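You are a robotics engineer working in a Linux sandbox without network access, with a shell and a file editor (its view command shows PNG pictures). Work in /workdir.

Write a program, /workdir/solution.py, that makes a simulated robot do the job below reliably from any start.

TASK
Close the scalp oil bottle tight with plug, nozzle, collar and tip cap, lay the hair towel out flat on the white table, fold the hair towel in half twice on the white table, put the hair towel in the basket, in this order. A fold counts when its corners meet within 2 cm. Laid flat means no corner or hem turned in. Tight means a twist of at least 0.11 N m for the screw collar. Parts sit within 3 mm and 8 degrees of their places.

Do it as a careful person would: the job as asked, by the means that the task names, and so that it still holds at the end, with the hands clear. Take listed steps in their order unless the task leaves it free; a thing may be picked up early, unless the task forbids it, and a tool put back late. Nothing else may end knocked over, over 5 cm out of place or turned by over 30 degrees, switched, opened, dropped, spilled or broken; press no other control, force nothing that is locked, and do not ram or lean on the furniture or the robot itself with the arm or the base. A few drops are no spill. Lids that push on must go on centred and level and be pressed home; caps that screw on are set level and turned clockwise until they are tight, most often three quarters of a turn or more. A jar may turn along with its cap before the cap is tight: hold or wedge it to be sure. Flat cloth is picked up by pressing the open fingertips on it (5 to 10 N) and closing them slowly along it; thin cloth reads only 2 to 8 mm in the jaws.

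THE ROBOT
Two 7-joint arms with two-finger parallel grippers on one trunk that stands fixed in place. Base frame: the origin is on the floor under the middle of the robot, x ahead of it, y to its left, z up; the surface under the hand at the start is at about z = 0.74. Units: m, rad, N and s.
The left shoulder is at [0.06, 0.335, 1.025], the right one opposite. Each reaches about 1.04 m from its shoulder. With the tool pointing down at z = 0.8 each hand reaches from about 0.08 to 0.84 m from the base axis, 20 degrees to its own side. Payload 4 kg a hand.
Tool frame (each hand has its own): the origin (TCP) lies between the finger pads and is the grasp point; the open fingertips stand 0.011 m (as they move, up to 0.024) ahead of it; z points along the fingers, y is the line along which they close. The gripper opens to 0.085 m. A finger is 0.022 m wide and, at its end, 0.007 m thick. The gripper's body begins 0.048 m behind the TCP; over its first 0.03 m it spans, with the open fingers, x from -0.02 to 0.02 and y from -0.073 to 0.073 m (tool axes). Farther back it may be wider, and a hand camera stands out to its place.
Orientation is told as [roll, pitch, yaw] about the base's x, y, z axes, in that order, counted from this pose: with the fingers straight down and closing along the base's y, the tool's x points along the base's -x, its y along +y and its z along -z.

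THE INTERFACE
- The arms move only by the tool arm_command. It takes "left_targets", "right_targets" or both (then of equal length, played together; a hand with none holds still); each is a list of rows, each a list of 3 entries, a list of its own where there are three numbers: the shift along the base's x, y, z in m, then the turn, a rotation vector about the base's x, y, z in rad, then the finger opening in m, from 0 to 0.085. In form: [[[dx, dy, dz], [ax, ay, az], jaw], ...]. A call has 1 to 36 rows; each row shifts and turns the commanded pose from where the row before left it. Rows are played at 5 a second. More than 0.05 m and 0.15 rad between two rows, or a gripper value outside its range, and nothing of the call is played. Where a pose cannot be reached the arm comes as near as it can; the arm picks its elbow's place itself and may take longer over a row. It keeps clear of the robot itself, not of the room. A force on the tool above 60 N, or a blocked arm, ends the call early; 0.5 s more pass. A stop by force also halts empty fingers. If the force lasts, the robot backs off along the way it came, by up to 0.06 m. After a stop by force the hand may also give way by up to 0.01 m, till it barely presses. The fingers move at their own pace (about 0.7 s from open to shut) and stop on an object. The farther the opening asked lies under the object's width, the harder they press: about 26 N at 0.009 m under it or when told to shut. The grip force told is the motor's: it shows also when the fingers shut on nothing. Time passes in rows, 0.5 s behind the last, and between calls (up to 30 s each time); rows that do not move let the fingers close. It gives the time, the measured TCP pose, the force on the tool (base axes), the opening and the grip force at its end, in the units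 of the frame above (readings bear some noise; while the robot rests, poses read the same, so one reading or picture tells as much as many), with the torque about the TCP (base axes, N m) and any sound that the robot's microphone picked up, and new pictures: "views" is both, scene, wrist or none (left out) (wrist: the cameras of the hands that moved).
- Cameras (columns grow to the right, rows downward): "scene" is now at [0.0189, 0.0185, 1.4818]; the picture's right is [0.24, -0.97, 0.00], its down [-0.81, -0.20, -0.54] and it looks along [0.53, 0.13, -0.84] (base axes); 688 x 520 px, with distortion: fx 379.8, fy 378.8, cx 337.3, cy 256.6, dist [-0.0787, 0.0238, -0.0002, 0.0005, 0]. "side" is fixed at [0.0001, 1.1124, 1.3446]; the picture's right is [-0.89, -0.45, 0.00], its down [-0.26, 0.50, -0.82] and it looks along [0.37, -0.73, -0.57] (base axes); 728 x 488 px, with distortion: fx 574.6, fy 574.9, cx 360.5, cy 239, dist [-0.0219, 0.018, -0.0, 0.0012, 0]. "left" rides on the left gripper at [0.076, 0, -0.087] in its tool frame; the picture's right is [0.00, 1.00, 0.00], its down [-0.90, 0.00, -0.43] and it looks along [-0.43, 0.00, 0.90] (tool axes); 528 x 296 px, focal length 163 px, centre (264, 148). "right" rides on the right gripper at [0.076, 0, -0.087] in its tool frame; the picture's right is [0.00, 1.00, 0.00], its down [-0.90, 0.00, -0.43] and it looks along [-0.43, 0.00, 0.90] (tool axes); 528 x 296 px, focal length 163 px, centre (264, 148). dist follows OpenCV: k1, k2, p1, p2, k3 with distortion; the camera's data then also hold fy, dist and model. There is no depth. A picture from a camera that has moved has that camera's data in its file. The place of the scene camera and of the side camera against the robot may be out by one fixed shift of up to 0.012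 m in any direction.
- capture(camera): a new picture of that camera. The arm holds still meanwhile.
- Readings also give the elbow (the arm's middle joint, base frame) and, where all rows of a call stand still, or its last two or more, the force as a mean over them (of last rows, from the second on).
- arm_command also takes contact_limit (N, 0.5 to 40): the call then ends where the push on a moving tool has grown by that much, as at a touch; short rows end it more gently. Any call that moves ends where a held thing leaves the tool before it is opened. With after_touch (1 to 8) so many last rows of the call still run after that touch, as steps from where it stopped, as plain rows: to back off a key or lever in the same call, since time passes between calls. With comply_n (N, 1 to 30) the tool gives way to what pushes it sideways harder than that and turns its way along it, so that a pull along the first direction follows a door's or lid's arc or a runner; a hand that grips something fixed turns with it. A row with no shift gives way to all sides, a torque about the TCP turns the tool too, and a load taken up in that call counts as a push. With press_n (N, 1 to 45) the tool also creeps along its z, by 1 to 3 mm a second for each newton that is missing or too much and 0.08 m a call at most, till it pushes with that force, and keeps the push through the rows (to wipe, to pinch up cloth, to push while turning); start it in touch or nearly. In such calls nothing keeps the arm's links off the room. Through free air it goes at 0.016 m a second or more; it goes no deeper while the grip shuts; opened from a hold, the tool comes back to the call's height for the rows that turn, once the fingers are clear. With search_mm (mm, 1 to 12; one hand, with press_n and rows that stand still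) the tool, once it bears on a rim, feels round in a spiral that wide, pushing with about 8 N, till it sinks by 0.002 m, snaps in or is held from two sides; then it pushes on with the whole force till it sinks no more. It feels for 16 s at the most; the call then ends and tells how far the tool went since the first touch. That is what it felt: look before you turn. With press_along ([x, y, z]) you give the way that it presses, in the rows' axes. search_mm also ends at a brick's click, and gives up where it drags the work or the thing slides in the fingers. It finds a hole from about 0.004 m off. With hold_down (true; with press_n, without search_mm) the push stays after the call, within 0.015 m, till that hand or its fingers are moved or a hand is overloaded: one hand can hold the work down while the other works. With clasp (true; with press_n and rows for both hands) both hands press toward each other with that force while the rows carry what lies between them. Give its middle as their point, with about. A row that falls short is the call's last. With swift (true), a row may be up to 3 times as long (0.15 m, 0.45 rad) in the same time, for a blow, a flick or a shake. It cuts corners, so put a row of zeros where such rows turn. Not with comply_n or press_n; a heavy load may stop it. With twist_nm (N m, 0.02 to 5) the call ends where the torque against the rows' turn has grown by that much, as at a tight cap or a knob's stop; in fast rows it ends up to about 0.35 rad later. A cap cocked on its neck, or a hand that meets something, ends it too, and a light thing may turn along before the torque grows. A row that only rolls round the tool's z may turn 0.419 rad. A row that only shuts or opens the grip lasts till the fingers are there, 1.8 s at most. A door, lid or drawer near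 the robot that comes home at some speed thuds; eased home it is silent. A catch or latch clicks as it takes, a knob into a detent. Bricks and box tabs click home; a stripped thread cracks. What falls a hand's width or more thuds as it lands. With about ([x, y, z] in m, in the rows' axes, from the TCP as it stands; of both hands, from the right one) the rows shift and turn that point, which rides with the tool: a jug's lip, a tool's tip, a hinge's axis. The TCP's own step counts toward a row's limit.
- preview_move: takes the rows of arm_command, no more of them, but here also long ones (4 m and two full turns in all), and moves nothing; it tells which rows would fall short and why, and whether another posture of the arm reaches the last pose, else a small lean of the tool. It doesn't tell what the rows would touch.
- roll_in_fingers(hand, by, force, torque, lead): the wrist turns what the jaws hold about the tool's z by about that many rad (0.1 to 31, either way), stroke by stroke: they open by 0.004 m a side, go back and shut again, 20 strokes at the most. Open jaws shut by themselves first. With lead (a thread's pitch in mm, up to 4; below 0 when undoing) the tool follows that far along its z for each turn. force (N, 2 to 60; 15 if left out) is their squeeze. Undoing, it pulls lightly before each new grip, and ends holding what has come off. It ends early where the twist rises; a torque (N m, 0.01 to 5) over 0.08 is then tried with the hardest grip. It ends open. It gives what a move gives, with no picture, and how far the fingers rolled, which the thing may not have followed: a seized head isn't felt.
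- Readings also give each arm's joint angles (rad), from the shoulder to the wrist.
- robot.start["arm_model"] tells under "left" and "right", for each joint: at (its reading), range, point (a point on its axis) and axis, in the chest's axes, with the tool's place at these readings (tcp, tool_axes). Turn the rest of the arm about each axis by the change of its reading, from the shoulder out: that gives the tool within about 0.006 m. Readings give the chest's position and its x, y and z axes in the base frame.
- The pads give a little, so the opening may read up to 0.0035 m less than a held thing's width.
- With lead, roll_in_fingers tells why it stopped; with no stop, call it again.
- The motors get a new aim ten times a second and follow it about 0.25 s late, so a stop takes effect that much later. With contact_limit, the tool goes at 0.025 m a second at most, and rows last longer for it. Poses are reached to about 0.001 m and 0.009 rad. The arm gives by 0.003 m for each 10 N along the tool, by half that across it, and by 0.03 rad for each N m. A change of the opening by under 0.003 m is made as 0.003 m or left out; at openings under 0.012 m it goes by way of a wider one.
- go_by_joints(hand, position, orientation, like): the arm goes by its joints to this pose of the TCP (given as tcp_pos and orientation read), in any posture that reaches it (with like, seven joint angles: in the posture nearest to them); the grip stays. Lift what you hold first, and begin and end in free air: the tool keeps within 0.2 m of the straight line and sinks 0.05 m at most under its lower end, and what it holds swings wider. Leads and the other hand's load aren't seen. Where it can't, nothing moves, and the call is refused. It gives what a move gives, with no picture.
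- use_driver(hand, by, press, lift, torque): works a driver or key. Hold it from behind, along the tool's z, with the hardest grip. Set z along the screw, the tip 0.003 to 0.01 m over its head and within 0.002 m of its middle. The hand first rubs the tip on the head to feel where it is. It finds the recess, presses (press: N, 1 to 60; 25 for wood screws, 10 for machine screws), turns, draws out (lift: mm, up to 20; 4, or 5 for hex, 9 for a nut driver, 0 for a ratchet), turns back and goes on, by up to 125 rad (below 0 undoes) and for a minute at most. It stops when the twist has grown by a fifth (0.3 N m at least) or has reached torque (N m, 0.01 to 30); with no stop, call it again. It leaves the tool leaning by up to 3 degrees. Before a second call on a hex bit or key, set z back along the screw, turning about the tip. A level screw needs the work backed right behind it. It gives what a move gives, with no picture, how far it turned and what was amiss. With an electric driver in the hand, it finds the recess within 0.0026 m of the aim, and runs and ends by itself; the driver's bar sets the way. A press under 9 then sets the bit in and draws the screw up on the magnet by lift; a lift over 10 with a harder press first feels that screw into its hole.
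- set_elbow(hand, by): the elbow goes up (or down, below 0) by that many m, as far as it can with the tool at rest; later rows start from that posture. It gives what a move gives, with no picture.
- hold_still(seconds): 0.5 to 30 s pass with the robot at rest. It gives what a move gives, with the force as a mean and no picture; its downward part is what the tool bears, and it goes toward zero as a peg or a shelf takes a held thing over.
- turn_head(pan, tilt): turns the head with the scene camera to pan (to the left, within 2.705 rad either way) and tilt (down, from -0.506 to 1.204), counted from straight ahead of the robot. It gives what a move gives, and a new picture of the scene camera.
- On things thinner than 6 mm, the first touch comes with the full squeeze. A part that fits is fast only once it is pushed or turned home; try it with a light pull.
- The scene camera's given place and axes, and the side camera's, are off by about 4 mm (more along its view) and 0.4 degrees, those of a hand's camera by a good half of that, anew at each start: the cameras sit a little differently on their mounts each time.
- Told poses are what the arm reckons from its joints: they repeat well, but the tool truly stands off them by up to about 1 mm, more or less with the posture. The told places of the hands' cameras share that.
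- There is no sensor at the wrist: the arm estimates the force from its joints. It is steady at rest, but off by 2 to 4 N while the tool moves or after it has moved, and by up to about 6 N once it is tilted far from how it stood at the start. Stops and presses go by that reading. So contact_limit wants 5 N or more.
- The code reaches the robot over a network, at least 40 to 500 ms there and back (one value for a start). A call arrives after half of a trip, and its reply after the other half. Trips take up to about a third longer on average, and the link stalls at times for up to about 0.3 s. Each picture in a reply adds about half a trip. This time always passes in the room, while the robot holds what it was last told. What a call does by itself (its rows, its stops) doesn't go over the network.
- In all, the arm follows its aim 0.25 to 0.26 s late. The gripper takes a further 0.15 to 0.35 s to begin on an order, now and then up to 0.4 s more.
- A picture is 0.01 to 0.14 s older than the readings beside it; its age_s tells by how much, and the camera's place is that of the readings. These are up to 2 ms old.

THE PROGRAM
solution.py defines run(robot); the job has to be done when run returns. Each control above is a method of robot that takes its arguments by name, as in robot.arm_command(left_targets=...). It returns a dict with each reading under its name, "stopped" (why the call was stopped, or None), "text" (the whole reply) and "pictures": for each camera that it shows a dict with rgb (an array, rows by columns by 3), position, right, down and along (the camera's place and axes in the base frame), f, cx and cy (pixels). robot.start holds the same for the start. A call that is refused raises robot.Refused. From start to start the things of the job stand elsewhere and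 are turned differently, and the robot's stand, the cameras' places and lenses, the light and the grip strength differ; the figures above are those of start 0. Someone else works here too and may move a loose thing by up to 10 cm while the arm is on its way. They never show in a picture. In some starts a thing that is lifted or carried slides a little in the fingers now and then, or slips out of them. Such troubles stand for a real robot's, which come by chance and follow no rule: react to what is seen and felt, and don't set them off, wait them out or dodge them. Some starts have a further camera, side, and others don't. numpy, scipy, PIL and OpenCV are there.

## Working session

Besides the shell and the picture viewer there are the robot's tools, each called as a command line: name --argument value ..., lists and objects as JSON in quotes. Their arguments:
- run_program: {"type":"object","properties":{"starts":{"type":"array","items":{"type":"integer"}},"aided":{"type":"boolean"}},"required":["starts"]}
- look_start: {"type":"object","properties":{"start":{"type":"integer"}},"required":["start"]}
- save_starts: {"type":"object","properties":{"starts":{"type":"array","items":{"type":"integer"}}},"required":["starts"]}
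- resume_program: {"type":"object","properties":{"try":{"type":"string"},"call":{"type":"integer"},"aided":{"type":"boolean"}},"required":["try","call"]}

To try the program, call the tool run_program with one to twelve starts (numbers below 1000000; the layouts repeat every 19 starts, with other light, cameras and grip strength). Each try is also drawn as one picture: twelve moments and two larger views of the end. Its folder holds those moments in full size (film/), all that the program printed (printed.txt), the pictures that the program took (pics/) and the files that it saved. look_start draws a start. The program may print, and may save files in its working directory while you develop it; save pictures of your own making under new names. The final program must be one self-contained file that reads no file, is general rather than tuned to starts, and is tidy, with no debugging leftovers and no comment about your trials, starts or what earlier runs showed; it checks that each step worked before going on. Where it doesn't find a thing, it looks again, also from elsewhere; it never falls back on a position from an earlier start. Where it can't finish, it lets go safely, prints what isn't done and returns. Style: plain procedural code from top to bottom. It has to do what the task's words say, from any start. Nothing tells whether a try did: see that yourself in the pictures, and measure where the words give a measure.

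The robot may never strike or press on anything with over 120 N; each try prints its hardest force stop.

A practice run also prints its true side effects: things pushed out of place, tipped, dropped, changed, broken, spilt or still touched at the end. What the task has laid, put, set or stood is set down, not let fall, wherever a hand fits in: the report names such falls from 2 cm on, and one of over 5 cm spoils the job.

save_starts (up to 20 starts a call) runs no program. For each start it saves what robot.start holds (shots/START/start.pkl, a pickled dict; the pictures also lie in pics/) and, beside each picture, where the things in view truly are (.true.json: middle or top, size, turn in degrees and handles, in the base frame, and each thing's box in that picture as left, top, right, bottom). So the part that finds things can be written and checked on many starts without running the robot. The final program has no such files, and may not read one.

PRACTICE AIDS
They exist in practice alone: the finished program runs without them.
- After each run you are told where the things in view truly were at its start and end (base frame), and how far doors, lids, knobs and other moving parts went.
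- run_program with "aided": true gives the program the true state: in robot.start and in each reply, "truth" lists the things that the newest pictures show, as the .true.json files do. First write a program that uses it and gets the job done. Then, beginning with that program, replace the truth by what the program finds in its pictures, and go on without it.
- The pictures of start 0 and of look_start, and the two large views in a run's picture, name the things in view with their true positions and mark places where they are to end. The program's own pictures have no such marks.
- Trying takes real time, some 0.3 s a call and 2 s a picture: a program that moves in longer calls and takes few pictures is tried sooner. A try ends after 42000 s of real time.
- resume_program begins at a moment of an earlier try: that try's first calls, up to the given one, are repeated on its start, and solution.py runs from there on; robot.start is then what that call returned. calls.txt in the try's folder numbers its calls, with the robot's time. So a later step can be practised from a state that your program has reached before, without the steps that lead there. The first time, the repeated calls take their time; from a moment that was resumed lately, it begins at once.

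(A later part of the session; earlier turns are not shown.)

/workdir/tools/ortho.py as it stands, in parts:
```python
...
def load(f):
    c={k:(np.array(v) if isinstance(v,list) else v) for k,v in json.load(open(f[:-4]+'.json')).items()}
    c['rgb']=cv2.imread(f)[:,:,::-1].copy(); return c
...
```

```bash
cd /workdir; cat dev/base.py; cat dev/cl.py; cat dev/e5lib.py; cat dev/e6.py
```

```text
import time
import cv2
import numpy as np
from scipy import ndimage, optimize
from scipy.spatial.transform import Rotation

HANDS = ("left", "right")
SHOULDER = {"left": np.array([0.06, 0.335, 1.025]), "right": np.array([0.06, -0.335, 1.025])}
DOWN = np.diag([-1.0, 1.0, -1.0])
OPEN = 0.085

now = {}
jaws = {"left": OPEN, "right": OPEN}


def rot(vector):
    return Rotation.from_rotvec(vector).as_matrix()


def unit(vector):
    return np.asarray(vector, float) / (np.linalg.norm(vector) + 1e-12)


def heading(vector):
    return float(np.arctan2(vector[1], vector[0]))


def toward(angle):
    return np.array([np.cos(angle), np.sin(angle)])


def nearest_turn(angle, wanted, period=2 * np.pi):
    return angle + period * np.round((wanted - angle) / period)


def note(reply):
    now.update({key: value for key, value in reply.items() if key != "pictures"})
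    return reply


def tcp(hand):
    return np.array(now[hand + "_tcp_pos"], float)


def width(hand):
    return now[hand + "_width"]


def tool_axes(pose):
    """A pose is x, y, z, the yaw of the upright tool, and its lean about the base's x and y."""
    return rot([pose[4], pose[5], 0]) @ rot([0, 0, pose[3]]) @ DOWN


def pose_of(hand):
    axes = Rotation.from_euler("xyz", now[hand + "_orientation"]).as_matrix() @ DOWN
    lean = np.cross([0, 0, -1], axes[:, 2])
    lean = unit(lean) * np.arctan2(np.linalg.norm(lean), -axes[2, 2])
    wound = now[hand + "_joint angles"][6] * (-1 if hand == "left" else 1)
    yaw = nearest_turn(heading(-(rot(-lean) @ axes)[:, 0]), easy_yaw(hand, tcp(hand)) + wound)
    return np.array([*tcp(hand), yaw, lean[0], lean[1]])


def easy_yaw(hand, place):
    """The yaw at which the last joint stands in the middle of its range."""
    return heading(np.asarray(place[:2]) - SHOULDER[hand][:2]) - np.pi


def reachable(hand, pose):
    upper, fore, wrist = 0.421, 0.314, 0.31
    fingers = tool_axes(pose)[:, 2]
    line = pose[:3] - wrist * fingers - SHOULDER[hand]
    span = np.linalg.norm(line)
    if not 0.27 < span < 0.712:
        return False
    line /= span
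    along = (upper ** 2 - fore ** 2 + span ** 2) / (2 * span)
    elbow = along * line + np.sqrt(upper ** 2 - along ** 2) * unit(np.array([0, 0, 1]) - line[2] * line)
    return (span * line - elbow) @ fingers / fore > np.cos(1.8)


def pose_at(hand, place, yaw=None, lean=0.0):
    """The pose at a place, leaning away from the shoulder no more than the reach asks for."""
    out = toward(easy_yaw(hand, place) + np.pi)
    yaw = easy_yaw(hand, place) if yaw is None else yaw
    for angle in np.arange(lean, 1.6, 0.02):
        pose = np.array([*place, yaw, angle * out[1], -angle * out[0]])
        if reachable(hand, pose):
            break
    return pose


def row(first, second, jaw):
    turn = Rotation.from_matrix(tool_axes(second) @ tool_axes(first).T).as_rotvec()
    return [(second - first)[:3].tolist(), turn.tolist(), float(jaw)]


def still(jaw, count=1):
    return [[[0, 0, 0], [0, 0, 0], float(jaw)] for _ in range(count)]


def play(robot, rows, **options):
    count = len(next(iter(rows.values())))
    for first in range(0, count, 36):
        part = {hand + "_targets": own[first:first + 36] for hand, own in rows.items()}
        reply = note(robot.arm_command(**part, **options))
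        for hand, own in rows.items():
            jaws[hand] = own[first:first + 36][-1][2]
        if reply["stopped"]:
            break
    return reply


def travel(robot, paths, step=0.045, jaw=None, **options):
    """Takes each hand through its list of poses; the hands pass their n-th poses together."""
    at = {hand: pose_of(hand) for hand in paths}
    rows = {hand: [] for hand in paths}
    for leg in zip(*paths.values()):
        goals = dict(zip(paths, leg))
        need = max(max(np.linalg.norm(goals[h][:3] - at[h][:3]) / step,
                       np.linalg.norm(goals[h][3:] - at[h][3:]) / 0.135) for h in paths)
        for hand in paths:
            poses = np.linspace(at[hand], goals[hand], max(1, int(np.ceil(need))) + 1)
            rows[hand] += [row(a, b, jaws[hand] if jaw is None else jaw) for a, b in zip(poses, poses[1:])]
        at = goals
    return play(robot, rows, **options)


def move(robot, hand, *poses, **options):
    return travel(robot, {hand: poses}, **options)


def shifted(pose, dx=0.0, dy=0.0, dz=0.0):
    return pose + np.array([dx, dy, dz, 0, 0, 0])


def begin(robot):
    note(robot.start)
    for hand in HANDS:
        jaws[hand] = 0.0 if now[hand + "_finger_force"] > 3 else min(OPEN, width(hand))


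def truth(name):
    for t in now["truth"]:
        if t["name"] == name:
            return t


def brief(reply):
    return [l[:160] for l in reply["text"].split("\n") if not any(l.startswith(k) for k in ("clock", "left_", "right_", "chest", "head", "left joints", "right joints"))]


def show(tag, hand):
    print(tag, "t", now["clock"], "r", round(time.time() - T0), hand[0], pose_of(hand).round(3).tolist(), "F", now[hand + "_force"], "w", now[hand + "_width"], now[hand + "_finger_force"], *brief(now), flush=True)

T0 = time.time()

def corners(tag):
    t = truth("hair towel")
    print(tag, t and t["own_corners"], t and t["lies_open"], flush=True)
    return t and np.array(t["own_corners"])


def grip_pose(hand, xy, z, closing):
    yaw = nearest_turn(closing - np.pi / 2, easy_yaw(hand, xy), np.pi)
    return pose_at(hand, [xy[0], xy[1], z], yaw)


def pinch(robot, hand, xy, closing, jaw=0.04, press=7):
    p = grip_pose(hand, xy, 0.772, closing)
    move(robot, hand, shifted(p, dz=0.05), p, jaw=jaw)
    move(robot, hand, shifted(p, dz=-0.025), step=0.005, contact_limit=6)
    rows = [still(j)[0] for j in np.linspace(jaw, 0.025, 4)] + still(0, 2)
    play(robot, {hand: rows}, press_n=press); show("pinched", hand)


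def both(robot, *spots, **options):
    """spots: (x, z) for both hands"""
    return travel(robot, {h: [pose_at(h, (x, tcp(h)[1], z), pose_of(h)[3]) for x, z in spots] for h in HANDS}, **options)


def pinch2(robot, grips, jaw=0.058):
    poses = {h: grip_pose(h, xy, 0.771, closing) for h, (xy, closing) in grips.items()}
    travel(robot, {h: [shifted(p, dz=0.08), p] for h, p in poses.items()}, jaw=jaw)
    rows = still(jaw, 5) + [still(j)[0] for j in np.linspace(jaw, 0.028, 4)[1:]] + still(0, 1)
    play(robot, {h: rows for h in poses}, press_n=8)
    for h in poses:
        show("pinched", h)


def at_corner(c, i, d=0.042):
    b = unit(unit((c[(i + 1) % 4] - c[i])[:2]) + unit((c[i - 1] - c[i])[:2]))
    return c[i][:2] + d * b, heading(b) + np.pi / 2


def lift(robot, dz, **options):
    return travel(robot, {h: [shifted(pose_of(h), dz=dz)] for h in HANDS}, **options)


def fold_path(h, goal, turn=0.0, lean=0.0, top=0.85, n=6):
    p = pose_of(h)
    half = np.linalg.norm(goal - p[:2]) / 2
    out = []
    for s in np.linspace(0, 1, n + 1)[1:]:
        z = 0.768 + 0.006 * s + top * half * min(1.0, 2.4 * min(s, 1 - s))
        out.append(pose_at(h, (*(p[:2] + s * (goal - p[:2])), z), p[3] + turn * s, lean * s))
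    return out

def spread(c):
    return round(max(np.linalg.norm(a[:2] - b[:2]) for a in c for b in c), 4)


def pinch_at(robot, poses, jaw, press):
    travel(robot, {h: [shifted(p, dz=0.10), p] for h, p in poses.items()}, jaw=jaw); print(brief(now))
    rows = still(jaw, 6) + [still(j)[0] for j in np.linspace(jaw, 0.03, 5)[1:]] + still(0, 1)
    play(robot, {h: rows for h in poses}, press_n=press, views="wrist")
    for h in poses:
        show("pinched", h)
    corners("p")


def carry(robot, spots, **options):
    """spots: (middle x, middle y, z, heading from right to left hand, half distance)"""
    base = heading(tcp("left") - tcp("right"))
    yaws = {h: pose_of(h)[3] for h in HANDS}
    paths = {h: [pose_at(h, (*(np.array([x, y]) + s * half * toward(a)), z), yaws[h] + nearest_turn(a - base, 0)) for x, y, z, a, half in spots] for h, s in (("left", 1), ("right", -1))}
    r = travel(robot, paths, **options)
    print(brief(r), now["left_force"], now["right_force"])
    return r



def lay(robot, end, way, a, half, leg, floor=0.74, low=0.035):
    z = floor + leg + 0.01
    L = leg + 0.015
    pts = [(-L - 0.07, z + 0.02), (-L - 0.01, z - 0.005), (-L + 0.04, z - 0.025), (-0.075, floor + low + 0.055), (-0.025, floor + low + 0.01), (0, floor + low)]
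    carry(robot, [(*(end + pts[0][0] * way), z + 0.03, a, half)] * 3, step=0.025); corners("hang")
    carry(robot, [(*(end + s * way), z, a, half) for s, z in pts], step=0.015); corners("laid")
    play(robot, {h: still(0.045) for h in HANDS})
    lift(robot, 0.12)
    return corners("up")


def run(robot):
    begin(robot)
    c = corners("flat")
    far, near = (c[0] + c[3])[:2] / 2, (c[1] + c[2])[:2] / 2
    u = unit(far - near)
    off = np.array([0, -0.0065])
    a = heading(u)
    travel(robot, {"left": [pose_at("left", (0.6, 0.3, 0.95), -np.pi)], "right": [pose_at("right", (0.38, -0.05, 0.92), -np.pi)]})
    pinch_at(robot, {"left": pose_at("left", (*(far - 0.025 * u + off), 0.771), a - np.pi), "right": pose_at("right", (*(near + 0.025 * u + off), 0.771), a - np.pi)}, 0.058, 8)
    m = (tcp("left") + tcp("right"))[:2] / 2
    half = np.linalg.norm(tcp("left") - tcp("right")) / 2 + 0.004
    carry(robot, [(*m, 1.0, a, half)], step=0.025)
    c = lay(robot, np.array([0.50, 0.21]), np.array([0, 1.0]), 0, half, 0.225)
    print("fold1", (c[0] - c[3]).round(3), (c[1] - c[2]).round(3))
    travel(robot, {"left": [pose_at("left", (0.55, 0.3, 0.95), -4.2)], "right": [pose_at("right", (0.40, 0.0, 0.92), -np.pi)]})
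    travel(robot, {"left": [pose_at("left", (0.42, 0.25, 0.95), -np.pi)], "right": [pose_at("right", (0.42, -0.05, 0.95), -np.pi)]}, views="both")
    fold2(robot, c)


def fold2(robot, c, inset=0.008, short=0.025):
    near, far = (c[1] + c[2])[:2] / 2, (c[0] + c[3])[:2] / 2
    u = unit(far - near); v = np.array([-u[1], u[0]])
    a = heading(v)
    pinch_at(robot, {"left": pose_at("left", (*(near + 0.185 * v + inset * u), 0.775), a - 1.5 * np.pi), "right": pose_at("right", (*(near + 0.040 * v + inset * u), 0.775), a - 1.5 * np.pi)}, 0.065, 10)
    m = (tcp("left") + tcp("right"))[:2] / 2
    half = np.linalg.norm((tcp("left") - tcp("right"))[:2]) / 2 - 0.003
    D = np.linalg.norm(far - near) - inset - short
    carry(robot, [(*(m + s * D * u), z, a, half) for s, z in ((0.12, 0.82), (0.35, 0.885), (0.55, 0.89))], step=0.02, views="scene"); corners("top")
    note(robot.capture(camera="side"))
    carry(robot, [(*(m + s * D * u), z, a, half) for s, z in ((0.8, 0.85), (1, 0.805))], step=0.015, views="both"); corners("over")
    note(robot.capture(camera="side"))
    play(robot, {h: still(0.05) for h in HANDS}); corners("open")
    lift(robot, 0.12, views="both")
    c = corners("up")
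    print("fold2", spread(c))
    note(robot.capture(camera="side"))
```

```bash
cd /workdir; cat dev/b1.py; cat dev/b2.py; cat tools/mont.py tools/ortho.py; ls runs/018_start0/pics runs/019_start0/pics runs/020_start0/pics | head -120
```

```text
FLOOR = 0.744
PARTS = {"drip plug": (0.011, 0.0110, 0.092), "nozzle": (0.017, 0.003, 0.102), "screw collar": (0.030, 0.004, 0.088), "tip cap": (0.014, 0.003, 0.126)}


def ahead(w):
    return float(np.interp(w, [0, 0.015, 0.03, 0.05, 0.06, 0.085], [0.024, 0.0238, 0.023, 0.0205, 0.019, 0.011]))


def state(tag):
    print("   ", tag, [(t["name"][:6], t["centre"], t.get("yaw"), t.get("tilt"), {k: v for k, v in t.items() if k not in ("name", "centre", "yaw", "tilt", "size", "box", "foot_top_z")}) for t in now["truth"] if t["name"] in PARTS or "bottle" in t["name"]], flush=True)


def run(robot):
    begin(robot)
    h = "left"
    T = {t["name"]: np.array(t["centre"]) for t in now["truth"] if "centre" in t}
    b = T["scalp oil bottle"]
    yaw = -0.05
    for name, (d, tips, seat) in PARTS.items():
        c = T[name]
        z = FLOOR + tips + ahead(d)
        p = np.array([c[0], c[1], z, yaw, 0, 0])
        top = np.array([b[0], b[1], z + seat, yaw, 0, 0])
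        move(robot, h, np.array([c[0], c[1], 0.93, yaw, 0, 0]), shifted(p, dz=0.04), jaw=d + 0.016)
        move(robot, h, p, step=0.02); show(name + " at", h)
        play(robot, {h: still(0)}, views="wrist"); show("gripped", h); state("g")
        move(robot, h, np.array([c[0], c[1], top[2] + 0.06, yaw, 0, 0]), shifted(top, dz=0.06))
        move(robot, h, shifted(top, dz=0.06 if name == "screw collar" else 0.02), views="wrist"); show("above", h); state("a")
        move(robot, h, shifted(top, dz=-0.004), step=0.004, contact_limit=6, views="wrist"); show("touch", h); print("over seat", tcp(h)[2] - top[2]); state("t")
        if name == "screw collar":
            for k in range(3):
                r = note(robot.roll_in_fingers(hand=h, by=6.0, force=15, torque=0.05, lead=2.5)); show("rolled", h); print(now[h + "_moment"])
                note(robot.capture(camera="left")); state("r")
                if "twist" in r["text"]:
                    break
            play(robot, {h: still(0)})
            play(robot, {h: still(0, 8)}, press_n=30); show("pressed", h); print(now[h + "_moment"])
            for k in range(5):
                play(robot, {h: still(0, 1) + [[[0, 0, 0], [0, 0, -0.04], 0.0]] * 3 + still(0, 2)}, press_n=30, views="wrist"); show("twist", h); print(now[h + "_moment"]); state("w")
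        else:
            play(robot, {h: still(0, 8)}, press_n=25, views="wrist"); show("pressed", h); print("over seat", tcp(h)[2] - top[2]); state("p")
        play(robot, {h: still(d + 0.016)})
        move(robot, h, np.array([b[0], b[1], 0.95, yaw, 0, 0]), views="wrist"); state("done")

FLOOR = 0.744
PARTS = {"drip plug": (0.011, 0.0110, 0.092), "nozzle": (0.017, 0.003, 0.102), "screw collar": (0.030, 0.004, 0.088), "tip cap": (0.014, 0.003, 0.126)}


def ahead(w):
    return float(np.interp(w, [0, 0.015, 0.03, 0.05, 0.06, 0.085], [0.024, 0.0238, 0.023, 0.0205, 0.019, 0.011]))


def state(tag):
    print("   ", tag, *[f'{t["name"][:6]} {np.round(np.array(t["centre"]) * 1000).astype(int).tolist()} {t.get("yaw")} {t.get("tilt")};' for t in now["truth"] if t["name"] in PARTS or "bottle" in t["name"]], flush=True)


def run(robot):
    begin(robot)
    h = "left"
    yaw = -0.05
    for name, (d, tips, seat) in list(PARTS.items())[2:]:
        move(robot, h, np.array([0.53, 0.5, 0.96, yaw, 0, 0]), views="wrist")
        c = truth(name)["centre"]
        z = FLOOR + tips + ahead(d)
        p = np.array([c[0] - 0.0005, c[1], z, yaw, 0, 0])
        move(robot, h, np.array([c[0], c[1], 0.93, yaw, 0, 0]), shifted(p, dz=0.04), jaw=d + 0.016)
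        move(robot, h, p, step=0.02); show(name + " at", h)
        play(robot, {h: still(0)}, views="wrist"); show("gripped", h); state("g")
        b = truth("nozzle")["centre"]
        top = np.array([b[0] - 0.0005, b[1], z + seat, yaw, 0, 0])
        move(robot, h, np.array([c[0], c[1], top[2] + 0.07, yaw, 0, 0]), shifted(top, dz=0.07))
        move(robot, h, shifted(top, dz=0.025), step=0.02, views="wrist"); show("above", h); state("a")
        move(robot, h, shifted(top, dz=-0.004), step=0.004, contact_limit=6, views="wrist"); show("touch", h); print("over seat", tcp(h)[2] - top[2]); state("t")
        if name == "screw collar":
            move(robot, h, np.array([*tcp(h), -0.3, 0, 0])); state("turned")
            for k in range(3):
                r = note(robot.roll_in_fingers(hand=h, by=4.0, force=15, torque=0.03, lead=2.5)); show("rolled", h); print(now[h + "_moment"])
                note(robot.capture(camera="left")); state("r")
                if "twist" in r["text"]:
                    break
            play(robot, {h: still(0)})
            play(robot, {h: still(0, 8)}, press_n=30); show("pressed", h); print(now[h + "_moment"])
            for k in range(6):
                play(robot, {h: still(0, 1) + [[[0, 0, 0], [0, 0, -0.05], 0.0]] * 3 + still(0, 2)}, press_n=30, views="wrist"); show("twist", h); print(now[h + "_moment"]); state("w")
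        else:
            play(robot, {h: still(0, 8)}, press_n=20, views="wrist"); show("pressed", h); print("over seat", tcp(h)[2] - top[2]); state("p")
        play(robot, {h: still(d + 0.016)})
        move(robot, h, np.array([b[0], b[1], 0.95, yaw, 0, 0]), views="wrist"); state("done")
import cv2,sys,numpy as np,argparse
a=argparse.ArgumentParser(); a.add_argument('files',nargs='+'); a.add_argument('-c',type=int,default=3); a.add_argument('-s',type=float,default=1); a.add_argument('-x',default=None); a.add_argument('-o',default='v/a.png')
a=a.parse_args()
ims=[]
for f in a.files:
    im=cv2.imread(f)
    if a.x:
        l,t,r,b=map(int,a.x.split(',')); im=im[t:b,l:r]
    im=cv2.resize(im,None,fx=a.s,fy=a.s,interpolation=cv2.INTER_CUBIC if a.s>1 else cv2.INTER_AREA)
    p=f.split('/'); cv2.putText(im,(p[1] if len(p)>2 else '')+' '+p[-1][:-4],(3,12),0,0.42,(0,0,255),1)
    ims.append(im)
H=max(i.shape[0] for i in ims); W=max(i.shape[1] for i in ims)
ims=[cv2.copyMakeBorder(i,0,H-i.shape[0],0,W-i.shape[1],0) for i in ims]
c=min(a.c,len(ims))
while len(ims)%c: ims.append(ims[0]*0)
cv2.imwrite(a.o,np.vstack([np.hstack(ims[j:j+c]) for j in range(0,len(ims),c)]))
import cv2,json,sys,numpy as np
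def load(f):
    c={k:(np.array(v) if isinstance(v,list) else v) for k,v in json.load(open(f[:-4]+'.json')).items()}
    c['rgb']=cv2.imread(f)[:,:,::-1].copy(); return c
def project(c,P):
    d=P-c['position']; z=d@c['along']; x=d@c['right']/z; y=d@c['down']/z
    if 'dist' in c:
        k1,k2,p1,p2,k3=c['dist']; r=x*x+y*y; s=1+k1*r+k2*r*r+k3*r**3
        x,y=x*s+2*p1*x*y+p2*(r+2*x*x),y*s+p1*(r+2*y*y)+2*p2*x*y
    return np.stack([np.where(z>0,c['cx']+c['f']*x,-9),c['cy']+c.get('fy',c['f'])*y],-1)
def ortho(c,x0=0.25,x1=1.05,y0=-0.4,y1=0.7,res=0.0015,z=0.742):
    X,Y=np.meshgrid(np.arange(x1,x0,-res),np.arange(y1,y0,-res),indexing='ij')
    uv=project(c,np.stack([X,Y,X*0+z],-1)).astype(np.float32)
    im=cv2.remap(c['rgb'][:,:,::-1].copy(),uv[...,0],uv[...,1],cv2.INTER_LINEAR)
    for x in np.arange(np.ceil(x0*10)/10,x1,.1):
        v=int((x1-x)/res); cv2.putText(im,'%.1f'%x,(0,v+4),0,.4,(0,0,255))
        for y in np.arange(np.ceil(y0*10)/10,y1,.1): cv2.circle(im,(int((y1-y)/res),v),1,(0,0,255),-1)
    for y in np.arange(np.ceil(y0*10)/10,y1,.1): cv2.putText(im,'%.1f'%y,(int((y1-y)/res)-10,10),0,.4,(0,0,255))
    return im
if __name__=='__main__':
    cv2.imwrite('v/a.png',np.hstack([ortho(load(f)) for f in sys.argv[1:]]))
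runs/018_start0/pics:
000_left.json
000_left.png
000_right.json
000_right.png
000_scene.json
000_scene.png
000_side.json
000_side.png
001_left.json
001_left.png
002_left.json
002_left.png
004_left.json
004_left.png
005_left.json
005_left.png
007_left.json
007_left.png
008_left.json
008_left.png

runs/019_start0/pics:
000_left.json
000_left.png
000_right.json
000_right.png
000_scene.json
000_scene.png
000_side.json
000_side.png
003_left.json
003_left.png
006_left.json
006_left.png
007_left.json
007_left.png
008_left.json
008_left.png
011_left.json
011_left.png
015_left.json
015_left.png
017_left.json
017_left.png
019_left.json
019_left.png
020_left.json
020_left.png
023_left.json
023_left.png
026_left.json
026_left.png
029_left.json
029_left.png
030_left.json
030_left.png
033_left.json
033_left.png
035_left.json
035_left.png
038_left.json
038_left.png
041_left.json
041_left.png
043_left.json
043_left.png
044_left.json
044_left.png
045_left.json
045_left.png
047_left.json
047_left.png
049_left.json
049_left.png
053_left.json
053_left.png
056_left.json
056_left.png
057_left.json
057_left.png
058_left.json
058_left.png
061_left.json
061_left.png

runs/020_start0/pics:
024_left.json
024_left.png
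025_left.json
025_left.png
029_left.json
029_left.png
031_left.json
031_left.png
032_left.json
032_left.png
037_left.json
037_left.png
040_left.json
040_left.png
043_left.json
043_left.png
046_left.json
046_left.png
048_left.json
048_left.png
049_left.json
049_left.png
050_left.json
050_left.png
052_left.json
052_left.png
053_left.json
053_left.png
055_left.json
055_left.png
057_left.json
057_left.png
058_left.json
```

```bash
cd /workdir; python3 -c "
import json
L=json.load(open('tools/layouts.json'))
print(type(L), len(L))
k=list(L)[0] if isinstance(L,dict) else 0
print(json.dumps(L[k])[:3500])
"; ls shots/0 shots/0/pics; cat shots/0/pics/000_left.json
```

```text
<class 'dict'> 19
{"scalp oil bottle": {"name": "scalp oil bottle", "centre": [0.564, 0.478, 0.794], "size": [0.042, 0.042, 0.1], "yaw": -93.0, "tilt": 0, "foot_top_z": [0.744, 0.844], "box": [221, 205, 251, 263]}, "nozzle": {"name": "nozzle", "centre": [0.492, 0.452, 0.763], "size": [0.022, 0.022, 0.038], "yaw": -93.0, "tilt": 0, "foot_top_z": [0.744, 0.782], "box": [274, 241, 287, 264]}, "drip plug": {"name": "drip plug", "centre": [0.496, 0.51, 0.753], "size": [0.02, 0.02, 0.019], "yaw": -93.0, "tilt": 0, "foot_top_z": [0.744, 0.763], "box": [253, 267, 266, 281]}, "screw collar": {"name": "screw collar", "centre": [0.431, 0.457, 0.753], "size": [0.03, 0.03, 0.019], "yaw": -93.0, "tilt": 0, "foot_top_z": [0.744, 0.763], "box": [300, 258, 318, 277]}, "tip cap": {"name": "tip cap", "centre": [0.436, 0.513, 0.752], "size": [0.014, 0.014, 0.016], "yaw": -93.0, "tilt": 0, "foot_top_z": [0.744, 0.76], "box": [284, 280, 293, 292]}, "hair towel": {"name": "hair towel", "centre": [0.529, 0.164, 0.766], "corners": [[0.398, 0.239, 0.743], [0.475, 0.095, 0.743], [0.558, 0.068, 0.764], [0.643, 0.24, 0.759]], "top_z":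 0.819, "own_corners": [[0.596, 0.236, 0.743], [0.527, 0.178, 0.743], [0.398, 0.239, 0.743], [0.573, 0.116, 0.783]], "lies_open": 0.2, "box": [275, 146, 394, 217]}, "white table": {"name": "white table", "top": [0.665, 0.172, 0.74], "size": [1.18, 0.7], "yaw": 90.0}, "towel basket": {"name": "towel basket", "top": [0.495, -0.188, 0.744], "size": [0.224, 0.304], "yaw": -90.0}, "small yellow tray": {"name": "small yellow tray", "centre": [0.504, 0.481, 0.745], "size": [0.13, 0.22, 0.01], "yaw": -93.0, "tilt": 0, "foot_top_z": [0.74, 0.75], "box": [195, 232, 336, 310]}, "yellow t-shirt": {"name": "yellow t-shirt", "centre": [0.722, 0.433, 0.772], "corners": [[0.623, 0.477, 0.742], [0.793, 0.333, 0.743], [0.823, 0.382, 0.744], [0.675, 0.55, 0.748]], "top_z": 0.851, "own_corners": [[0.801, 0.437, 0.741], [0.729, 0.429, 0.741], [0.673, 0.531, 0.741], [0.777, 0.356, 0.741]], "lies_open": 0.21, "neck": [0.638, 0.456, 0.745], "box": [142, 167, 229, 261]}, "basket": {"name": "basket", "centre": [0.495, -0.188, 0.762], "size": [0.23, 0.31, 0.045], "yaw": -90.0, "tilt": 0, "foot_top_z": [0.74, 0.785], "box": [347, 89, 489, 156]}}
shots/0:
pics
start.pkl

shots/0/pics:
000_left.json
000_left.png
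000_left.true.json
000_right.json
000_right.png
000_right.true.json
000_scene.json
000_scene.png
000_scene.true.json
000_side.json
000_side.png
000_side.true.json
{"position": [0.4205, 0.5232, 1.1071], "right": [-0.0001, 1.0, -0.0012], "down": [0.9022, 0.0006, 0.4314], "along": [0.4314, -0.0011, -0.9022], "f": 163.0, "cx": 264.0, "cy": 148.0, "age_s": 0.049}
```

```bash
cd /workdir; python3 tools/mont.py runs/020_start0/pics/0{24,25,29,31,32,37}_left.png runs/019_start0/pics/0{03,06,07,11,15,17}_left.png -c 3 -s 1; cp v/a.png v/b.png; python3 tools/mont.py shots/*/pics/000_scene.png -c 5 -s 0.5
```

```text
(no output)
```

View /workdir/v/b.png

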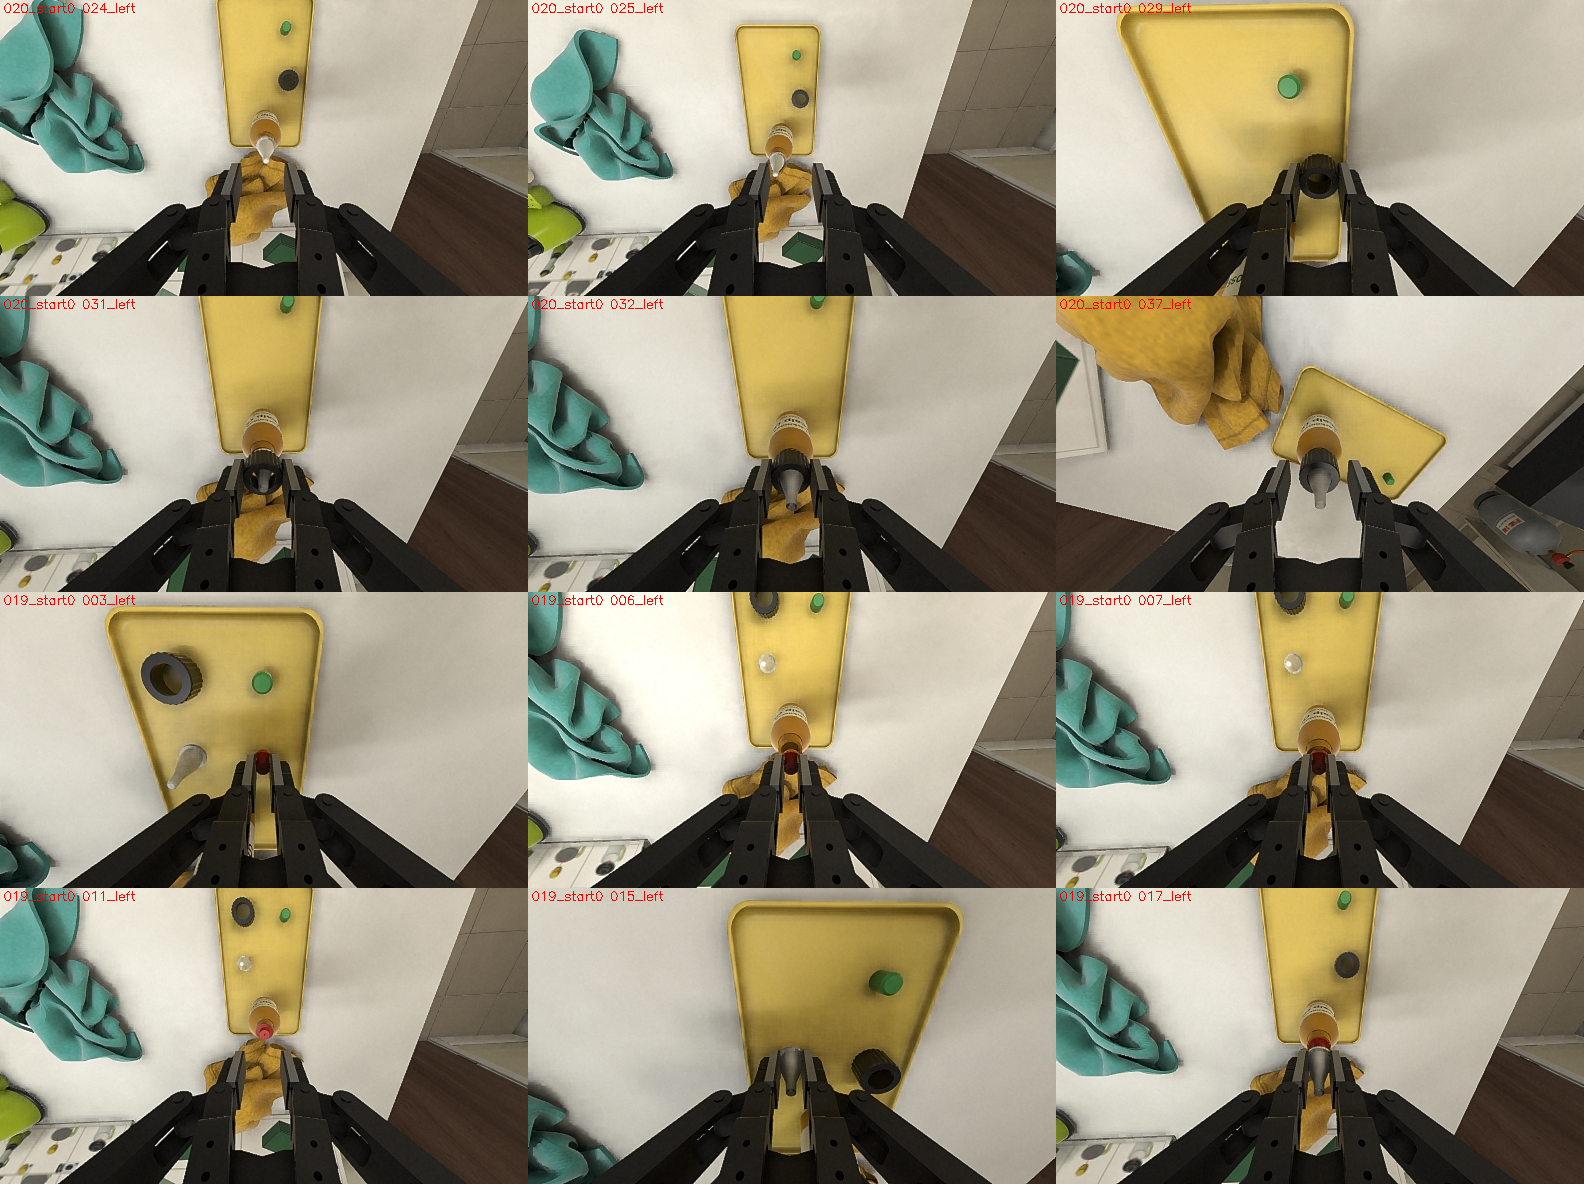

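View /workdir/v/a.png

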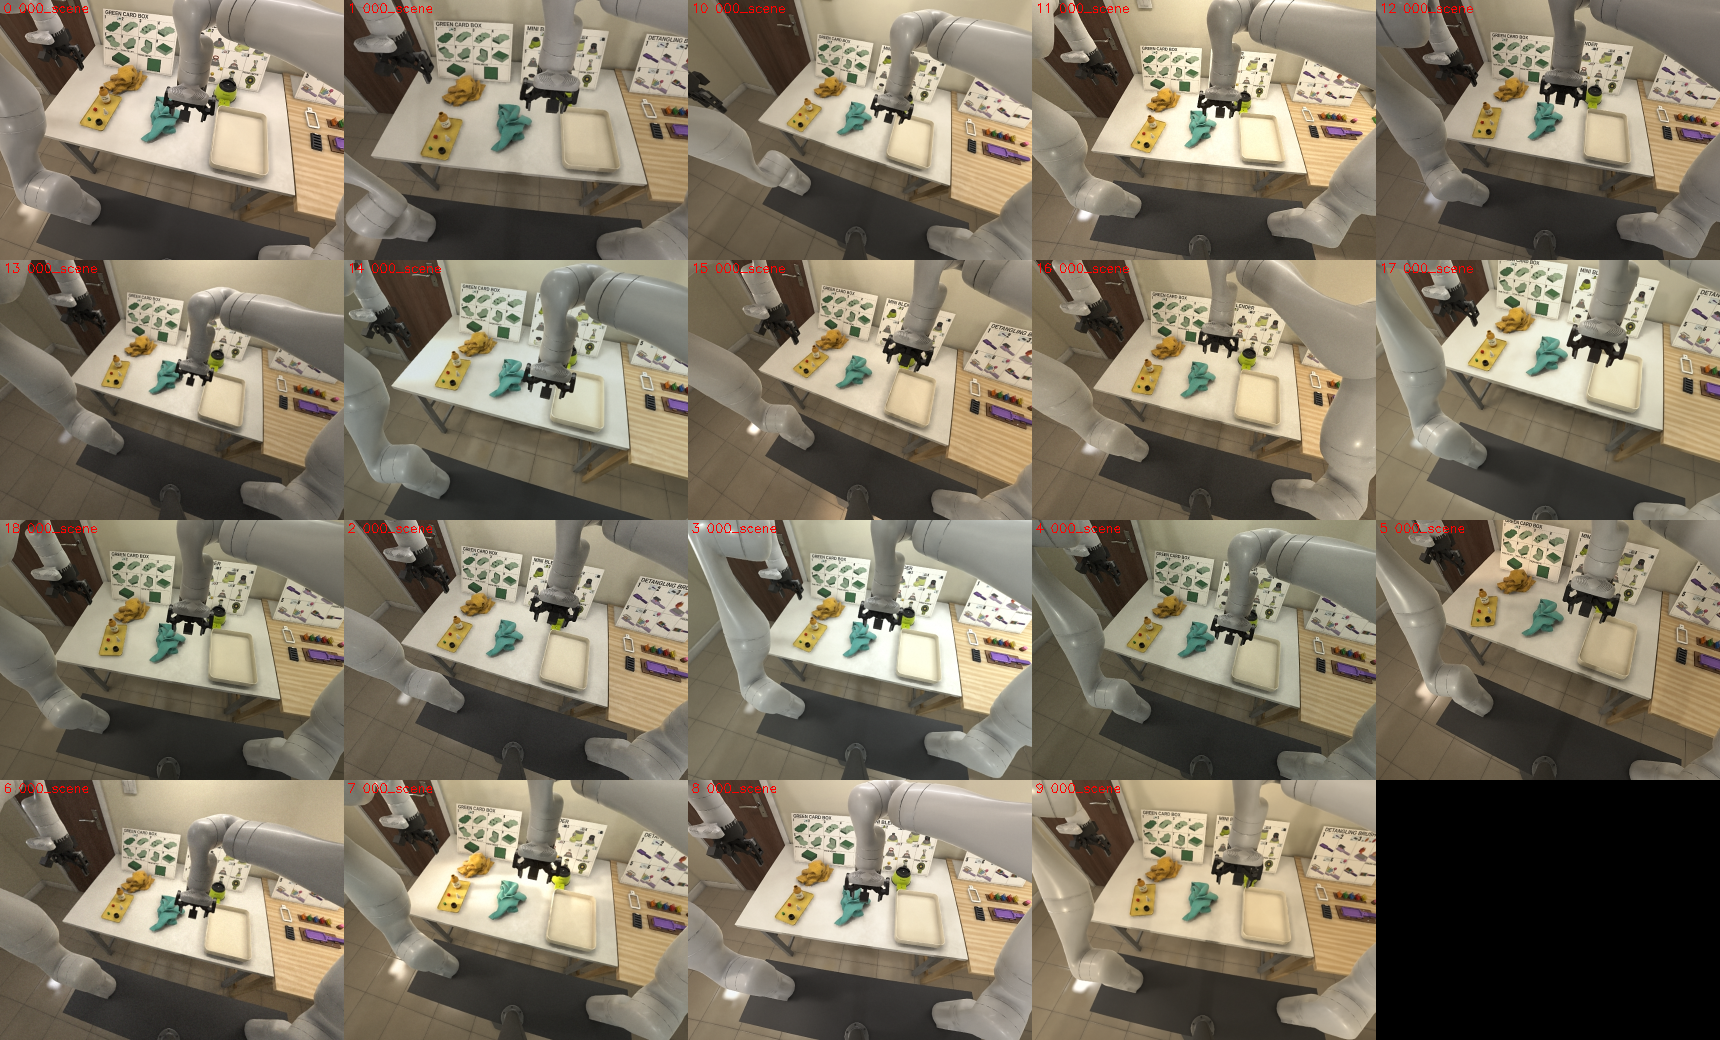

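```bash
cd /workdir; cut -c1-330 runs/020_start0/printed.txt | head -70; cat dev/ids.py; python3 - <<'E'
import pickle
for i in range(19):
    s=pickle.load(open(f'shots/{i}/start.pkl','rb'))
    print(i, s['left_tcp_pos'], s['right_tcp_pos'], s['left_orientation'][2], s['right_orientation'][2], list(s['pictures']), s.get('head pan, tilt'))
print(s.keys())
E
```

```text
screw collar at t 34.9 r 221 l [0.501, 0.517, 0.772, -0.052, 0.0, 0.002] F [0.4, 1.3, 1.9] w 0.0464 0.7
gripped t 36.4 r 242 l [0.502, 0.518, 0.774, -0.049, -0.0, -0.002] F [-1.7, 1.7, 3.8] w 0.0296 26.0
    g scalp  [568, 471, 794] -92.0 0; nozzle [568, 471, 865] -92.0 0; drip p [568, 471, 844] -92.0 0; screw  [503, 518, 754] -82.0 1; tip ca [437, 504, 752] -92.0 0;
above t 39.7 r 264 l [0.568, 0.471, 0.884, -0.053, 0.004, -0.002] F [1.3, 2.0, 0.7] w 0.0296 25.7
    a scalp  [568, 471, 794] -92.0 0; nozzle [568, 471, 865] -92.0 0; drip p [568, 471, 844] -92.0 0; screw  [569, 471, 864] -83.0 0; tip ca [437, 504, 752] -92.0 0;
touch t 41.8 r 282 l [0.567, 0.471, 0.869, -0.052, -0.0, -0.005] F [0.0, 0.7, 0.5] w 0.0293 26.0 stopped in row 7 (left hand): the force on the tool changed by as much as was asked; the commanded pose now lies on the row's line, as far along as the tool got
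over seat 0.010299999999999976
    t scalp  [568, 471, 794] -92.0 1; nozzle [568, 471, 865] -92.0 1; drip p [568, 471, 845] -92.0 1; screw  [568, 471, 849] -82.0 1; tip ca [437, 504, 752] -92.0 0;
    turned scalp  [567, 471, 794] -106.0 1; nozzle [568, 471, 865] -106.0 1; drip p [568, 471, 845] -106.0 1; screw  [568, 471, 849] -96.0 1; tip ca [437, 504, 752] -92.0 0;
rolled t 56.7 r 422 l [0.567, 0.471, 0.869, -4.302, -0.006, 0.007] F [-0.5, 1.5, 0.4] w 0.0449 0.1 fingers rolled: 3.997 strokes: 2
[-0.13, -0.05, -0.08]
    r scalp  [568, 471, 794] 25.0 0; nozzle [567, 470, 865] 26.0 0; drip p [568, 471, 844] 25.0 0; screw  [568, 471, 849] 35.0 0; tip ca [437, 504, 752] -92.0 0;
rolled t 79.9 r 586 l [0.567, 0.472, 0.869, -5.131, 0.002, 0.009] F [-0.1, 1.3, 0.6] w 0.0449 0.1 fingers rolled: 3.997 strokes: 3
[-0.3, -0.18, 0.05]
    r scalp  [566, 472, 794] 158.0 0; nozzle [566, 473, 865] 158.0 0; drip p [566, 472, 844] 158.0 0; screw  [566, 472, 849] 166.0 0; tip ca [437, 504, 752] -92.0 0;
rolled t 103.9 r 739 l [0.566, 0.473, 0.869, -5.973, 0.006, 0.012] F [1.2, 1.8, 1.5] w 0.0449 0.0 fingers rolled: 3.997 strokes: 2
[-0.23, -0.04, 0.02]
    r scalp  [565, 474, 794] -70.0 0; nozzle [565, 474, 865] -71.0 0; drip p [565, 474, 844] -71.0 0; screw  [565, 474, 849] -63.0 0; tip ca [437, 504, 752] -92.0 0;
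pressed t 108.3 r 772 l [0.569, 0.474, 0.859, -5.972, 0.007, 0.0] F [-3.4, 2.1, 26.3] w 0.0289 25.5
[-0.2, -0.06, -0.04]
twist t 110.2 r 789 l [0.57, 0.474, 0.858, -6.124, 0.012, -0.007] F [-2.7, 1.7, 28.8] w 0.0289 25.6
[-0.36, -0.14, -0.09]
    w scalp  [567, 473, 794] -70.0 1; nozzle [568, 472, 865] -71.0 1; drip p [568, 473, 844] -70.0 1; screw  [568, 473, 849] -66.0 1; tip ca [438, 504, 752] -92.0 0;
twist t 112.2 r 808 l [0.571, 0.473, 0.856, -6.269, 0.01, -0.009] F [-1.1, -0.1, 27.9] w 0.0289 25.9
[-0.08, 0.0, -0.12]
    w scalp  [568, 473, 794] -70.0 1; nozzle [568, 472, 865] -71.0 1; drip p [568, 473, 844] -71.0 1; screw  [568, 473, 849] -74.0 1; tip ca [438, 504, 752] -92.0 0;
twist t 114.2 r 831 l [0.571, 0.473, 0.85, -6.421, 0.008, -0.01] F [-0.6, -1.1, 31.0] w 0.0289 25.2
[-0.11, 0.24, -0.06]
    w scalp  [568, 473, 793] -78.0 0; nozzle [569, 472, 864] -78.0 0; drip p [568, 473, 844] -78.0 0; screw  [568, 473, 848] -83.0 0; tip ca [438, 504, 752] -92.0 0;
twist t 116.2 r 855 l [0.572, 0.472, 0.85, -6.571, 0.008, -0.012] F [0.1, 0.5, 30.7] w 0.0289 25.4
[-0.07, 0.13, -0.12]
    w scalp  [569, 473, 793] -87.0 0; nozzle [569, 472, 864] -87.0 0; drip p [569, 473, 844] -87.0 0; screw  [569, 473, 848] -91.0 0; tip ca [438, 504, 752] -92.0 0;
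twist t 118.1 r 877 l [0.571, 0.472, 0.85, -6.721, 0.005, -0.012] F [1.7, 0.1, 30.1] w 0.0289 25.9
[-0.37, 0.26, -0.01]
    w scalp  [569, 473, 793] -95.0 0; nozzle [569, 472, 864] -95.0 0; drip p [569, 473, 844] -95.0 0; screw  [569, 473, 848] -100.0 0; tip ca [438, 504, 752] -92.0 0;
twist t 119.7 r 895 l [0.571, 0.472, 0.85, -6.854, 0.002, -0.018] F [3.1, -0.3, 26.4] w 0.0289 25.7 left hand out of reach, approached as far as the arm can: row 4 (row 4: joint 7 at its end (1 is at the shoulder); short by 0.0 m and 0.017 rad)
[-0.39, -0.06, -0.04]
    w scalp  [568, 473, 794] -102.0 0; nozzle [568, 472, 864] -102.0 0; drip p [568, 473, 844] -102.0 0; screw  [568, 473, 848] -108.0 0; tip ca [438, 504, 752] -92.0 0;
    done scalp  [569, 473, 794] -102.0 0; nozzle [570, 474, 865] -100.0 0; drip p [569, 473, 844] -102.0 0; screw  [569, 473, 849] -108.0 0; tip ca [438, 504, 752] -92.0 0;
tip cap at t 137.8 r 969 l [0.438, 0.504, 0.771, -0.045, 0.0, 0.0] F [1.1, 2.2, 0.7] w 0.03 0.0
gripped t 139.0 r 978 l [0.438, 0.504, 0.771, -0.045, 0.0, 0.0] F [0.9, 2.2, 0.8] w 0.0137 25.9
    g scalp  [569, 473, 794] -102.0 0; nozzle [570, 474, 865] -100.0 0; drip p [569, 473, 844] -102.0 0; screw  [569, 473, 849] -108.0 0; tip ca [438, 504, 752] -92.0 0;
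above t 143.1 r 997 l [0.569, 0.475, 0.922, -0.052, 0.003, -0.002] F [0.0, 1.3, 0.9] w 0.0133 25.6
    a scalp  [569, 473, 794] -102.0 0; nozzle [570, 474, 865] -100.0 0; drip p [569, 473, 844] -102.0 0; screw  [569, 473, 849] -108.0 0; tip ca [569, 475, 902] -63.0 0;
touch t 145.3 r 1011 l [0.57, 0.474, 0.904, -0.052, 0.003, -0.002] F [0.0, 1.0, 1.7] w 0.0133 25.5 stopped in row 7 (left hand): the force on the tool changed by as much as was asked; the commanded pose now lies on the row's line, as far along as the tool got
over seat 0.0069866666666666966
    t scalp  [569, 473, 794] -102.0 0; nozzle [570, 474, 865] -100.0 0; drip p [569, 473, 844] -102.0 0; screw  [569, 473, 849] -108.0 0; tip ca [570, 474, 884] -63.0 0;
pressed t 147.7 r 1036 l [0.571, 0.474, 0.901, -0.053, 0.006, -0.014] F [-2.9, 2.1, 18.8] w 0.0133 26.0 heard: snap
over seat 0.00438666666666665
    p scalp  [570, 474, 794] -102.0 0; nozzle [571, 474, 865] -101.0 2; drip p [570, 474, 844] -102.0 1; screw  [570, 474, 849] -108.0 1; tip ca [572, 474, 882] -68.0 2;
    done scalp  [570, 474, 794] -102.0 0; nozzle [570, 474, 865] -103.0 1; drip p [570, 474, 844] -102.0 1; screw  [570, 474, 849] -108.0 0; tip ca [570, 473, 883] -70.0 1;
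IDS = {0: [0.4956, 0.5236], 1: [0.4213, 0.3453], 2: [0.3773, 0.4407], 3: [0.5092, 0.4599], 4: [0.4589, 0.5895], 5: [0.4398, 0.6105], 6: [0.3798, 0.4988], 7: [0.424, 0.4887], 8: [0.4046, 0.463], 9: [0.5095, 0.5709], 10: [0.1635, 0.6577], 11: [0.4874, 0.4708], 12: [0.441, 0.4458], 13: [0.3964, 0.4852], 14: [0.4388, 0.6112], 15: [0.3373, 0.4843], 16: [0.3942, 0.4878], 17: [0.4633, 0.5011], 18: [0.4355, 0.4515]}

def start_id(robot):
    p = np.array(robot.start["left_tcp_pos"][:2])
    return min(IDS, key=lambda i: np.linalg.norm(p - IDS[i]))
0 [0.4956, 0.5236, 1.0204] [0.3734, 0.0446, 1.0197] 0.002 0.0 ['scene', 'right', 'left', 'side'] [0.243, 0.997]
1 [0.4213, 0.3453, 1.1111] [0.3723, -0.0518, 1.0832] 0.004 0.0 ['scene', 'right', 'left', 'side'] [0.108, 0.977]
2 [0.3773, 0.4407, 1.1279] [0.3757, 0.0044, 1.0902] 0.0 0.002 ['scene', 'right', 'left', 'side'] [0.311, 1.038]
3 [0.5092, 0.4599, 1.0254] [0.376, 0.0198, 1.0747] 0.0 0.0 ['scene', 'right', 'left', 'side'] [0.236, 1.021]
4 [0.4589, 0.5895, 1.1075] [0.3749, 0.031, 1.0273] 0.0 0.0 ['scene', 'right', 'left', 'side'] [0.319, 0.997]
5 [0.4398, 0.6105, 1.053] [0.3736, 0.0451, 1.0954] 0.0 0.0 ['scene', 'right', 'left', 'side'] [0.398, 1.033]
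6 [0.3798, 0.4988, 1.1194] [0.3757, 0.0204, 1.0198] 0.0 0.0 ['scene', 'right', 'left', 'side'] [0.271, 0.93]
7 [0.424, 0.4887, 1.0722] [0.3741, 0.0377, 1.0859] 0.0 0.0 ['scene', 'right', 'left', 'side'] [0.26, 1.042]
8 [0.4046, 0.463, 1.1138] [0.3745, 0.0341, 1.033] 0.002 0.002 ['scene', 'right', 'left', 'side'] [0.161, 0.979]
9 [0.5095, 0.5709, 1.0377] [0.3752, -0.0265, 1.0977] 0.0 0.0 ['scene', 'right', 'left', 'side'] [0.175, 1.005]
10 [0.1635, 0.6577, 1.0909] [0.3756, 0.0219, 1.0407] -0.002 0.001 ['scene', 'right', 'left', 'side'] [0.339, 1.011]
11 [0.4874, 0.4708, 1.0869] [0.376, -0.0188, 1.0732] 0.0 0.0 ['scene', 'right', 'left', 'side'] [0.115, 0.969]
12 [0.441, 0.4458, 1.0547] [0.3748, 0.0263, 1.09] 0.0 0.0 ['scene', 'right', 'left', 'side'] [0.204, 1.007]
13 [0.3964, 0.4852, 1.1259] [0.3732, 0.0499, 0.9981] 0.0 0.002 ['scene', 'right', 'left', 'side'] [0.328, 1.009]
14 [0.4388, 0.6112, 1.0516] [0.3756, 0.0207, 1.0383] 0.0 0.0 ['scene', 'right', 'left', 'side'] [0.288, 0.92]
15 [0.3373, 0.4843, 1.0874] [0.3757, 0.0215, 1.1001] 0.0 0.0 ['scene', 'right', 'left', 'side'] [0.408, 1.016]
16 [0.3942, 0.4878, 1.1075] [0.454, 0.0691, 1.0657] 0.0 0.0 ['scene', 'right', 'left', 'side'] [0.253, 1.019]
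17 [0.4633, 0.5011, 1.0337] [0.3759, 0.0071, 1.0941] 0.0 0.0 ['scene', 'right', 'left', 'side'] [0.326, 1.026]
18 [0.4355, 0.4515, 1.0769] [0.3763, 0.011, 1.0621] 0.002 0.0 ['scene', 'right', 'left', 'side'] [0.182, 0.997]
dict_keys(['stopped', 'text', 'clock', 'left_tcp_pos', 'left_orientation', 'left_force', 'left_moment', 'left_width', 'left_finger_force', 'left_joint angles', 'left_elbow', 'right_tcp_pos', 'right_orientation', 'right_force', 'right_moment', 'right_width', 'right_finger_force', 'right_joint angles', 'right_elbow', 'chest position', 'chest axes', 'head pan, tilt', 'pictures', 'arm_model'])
```

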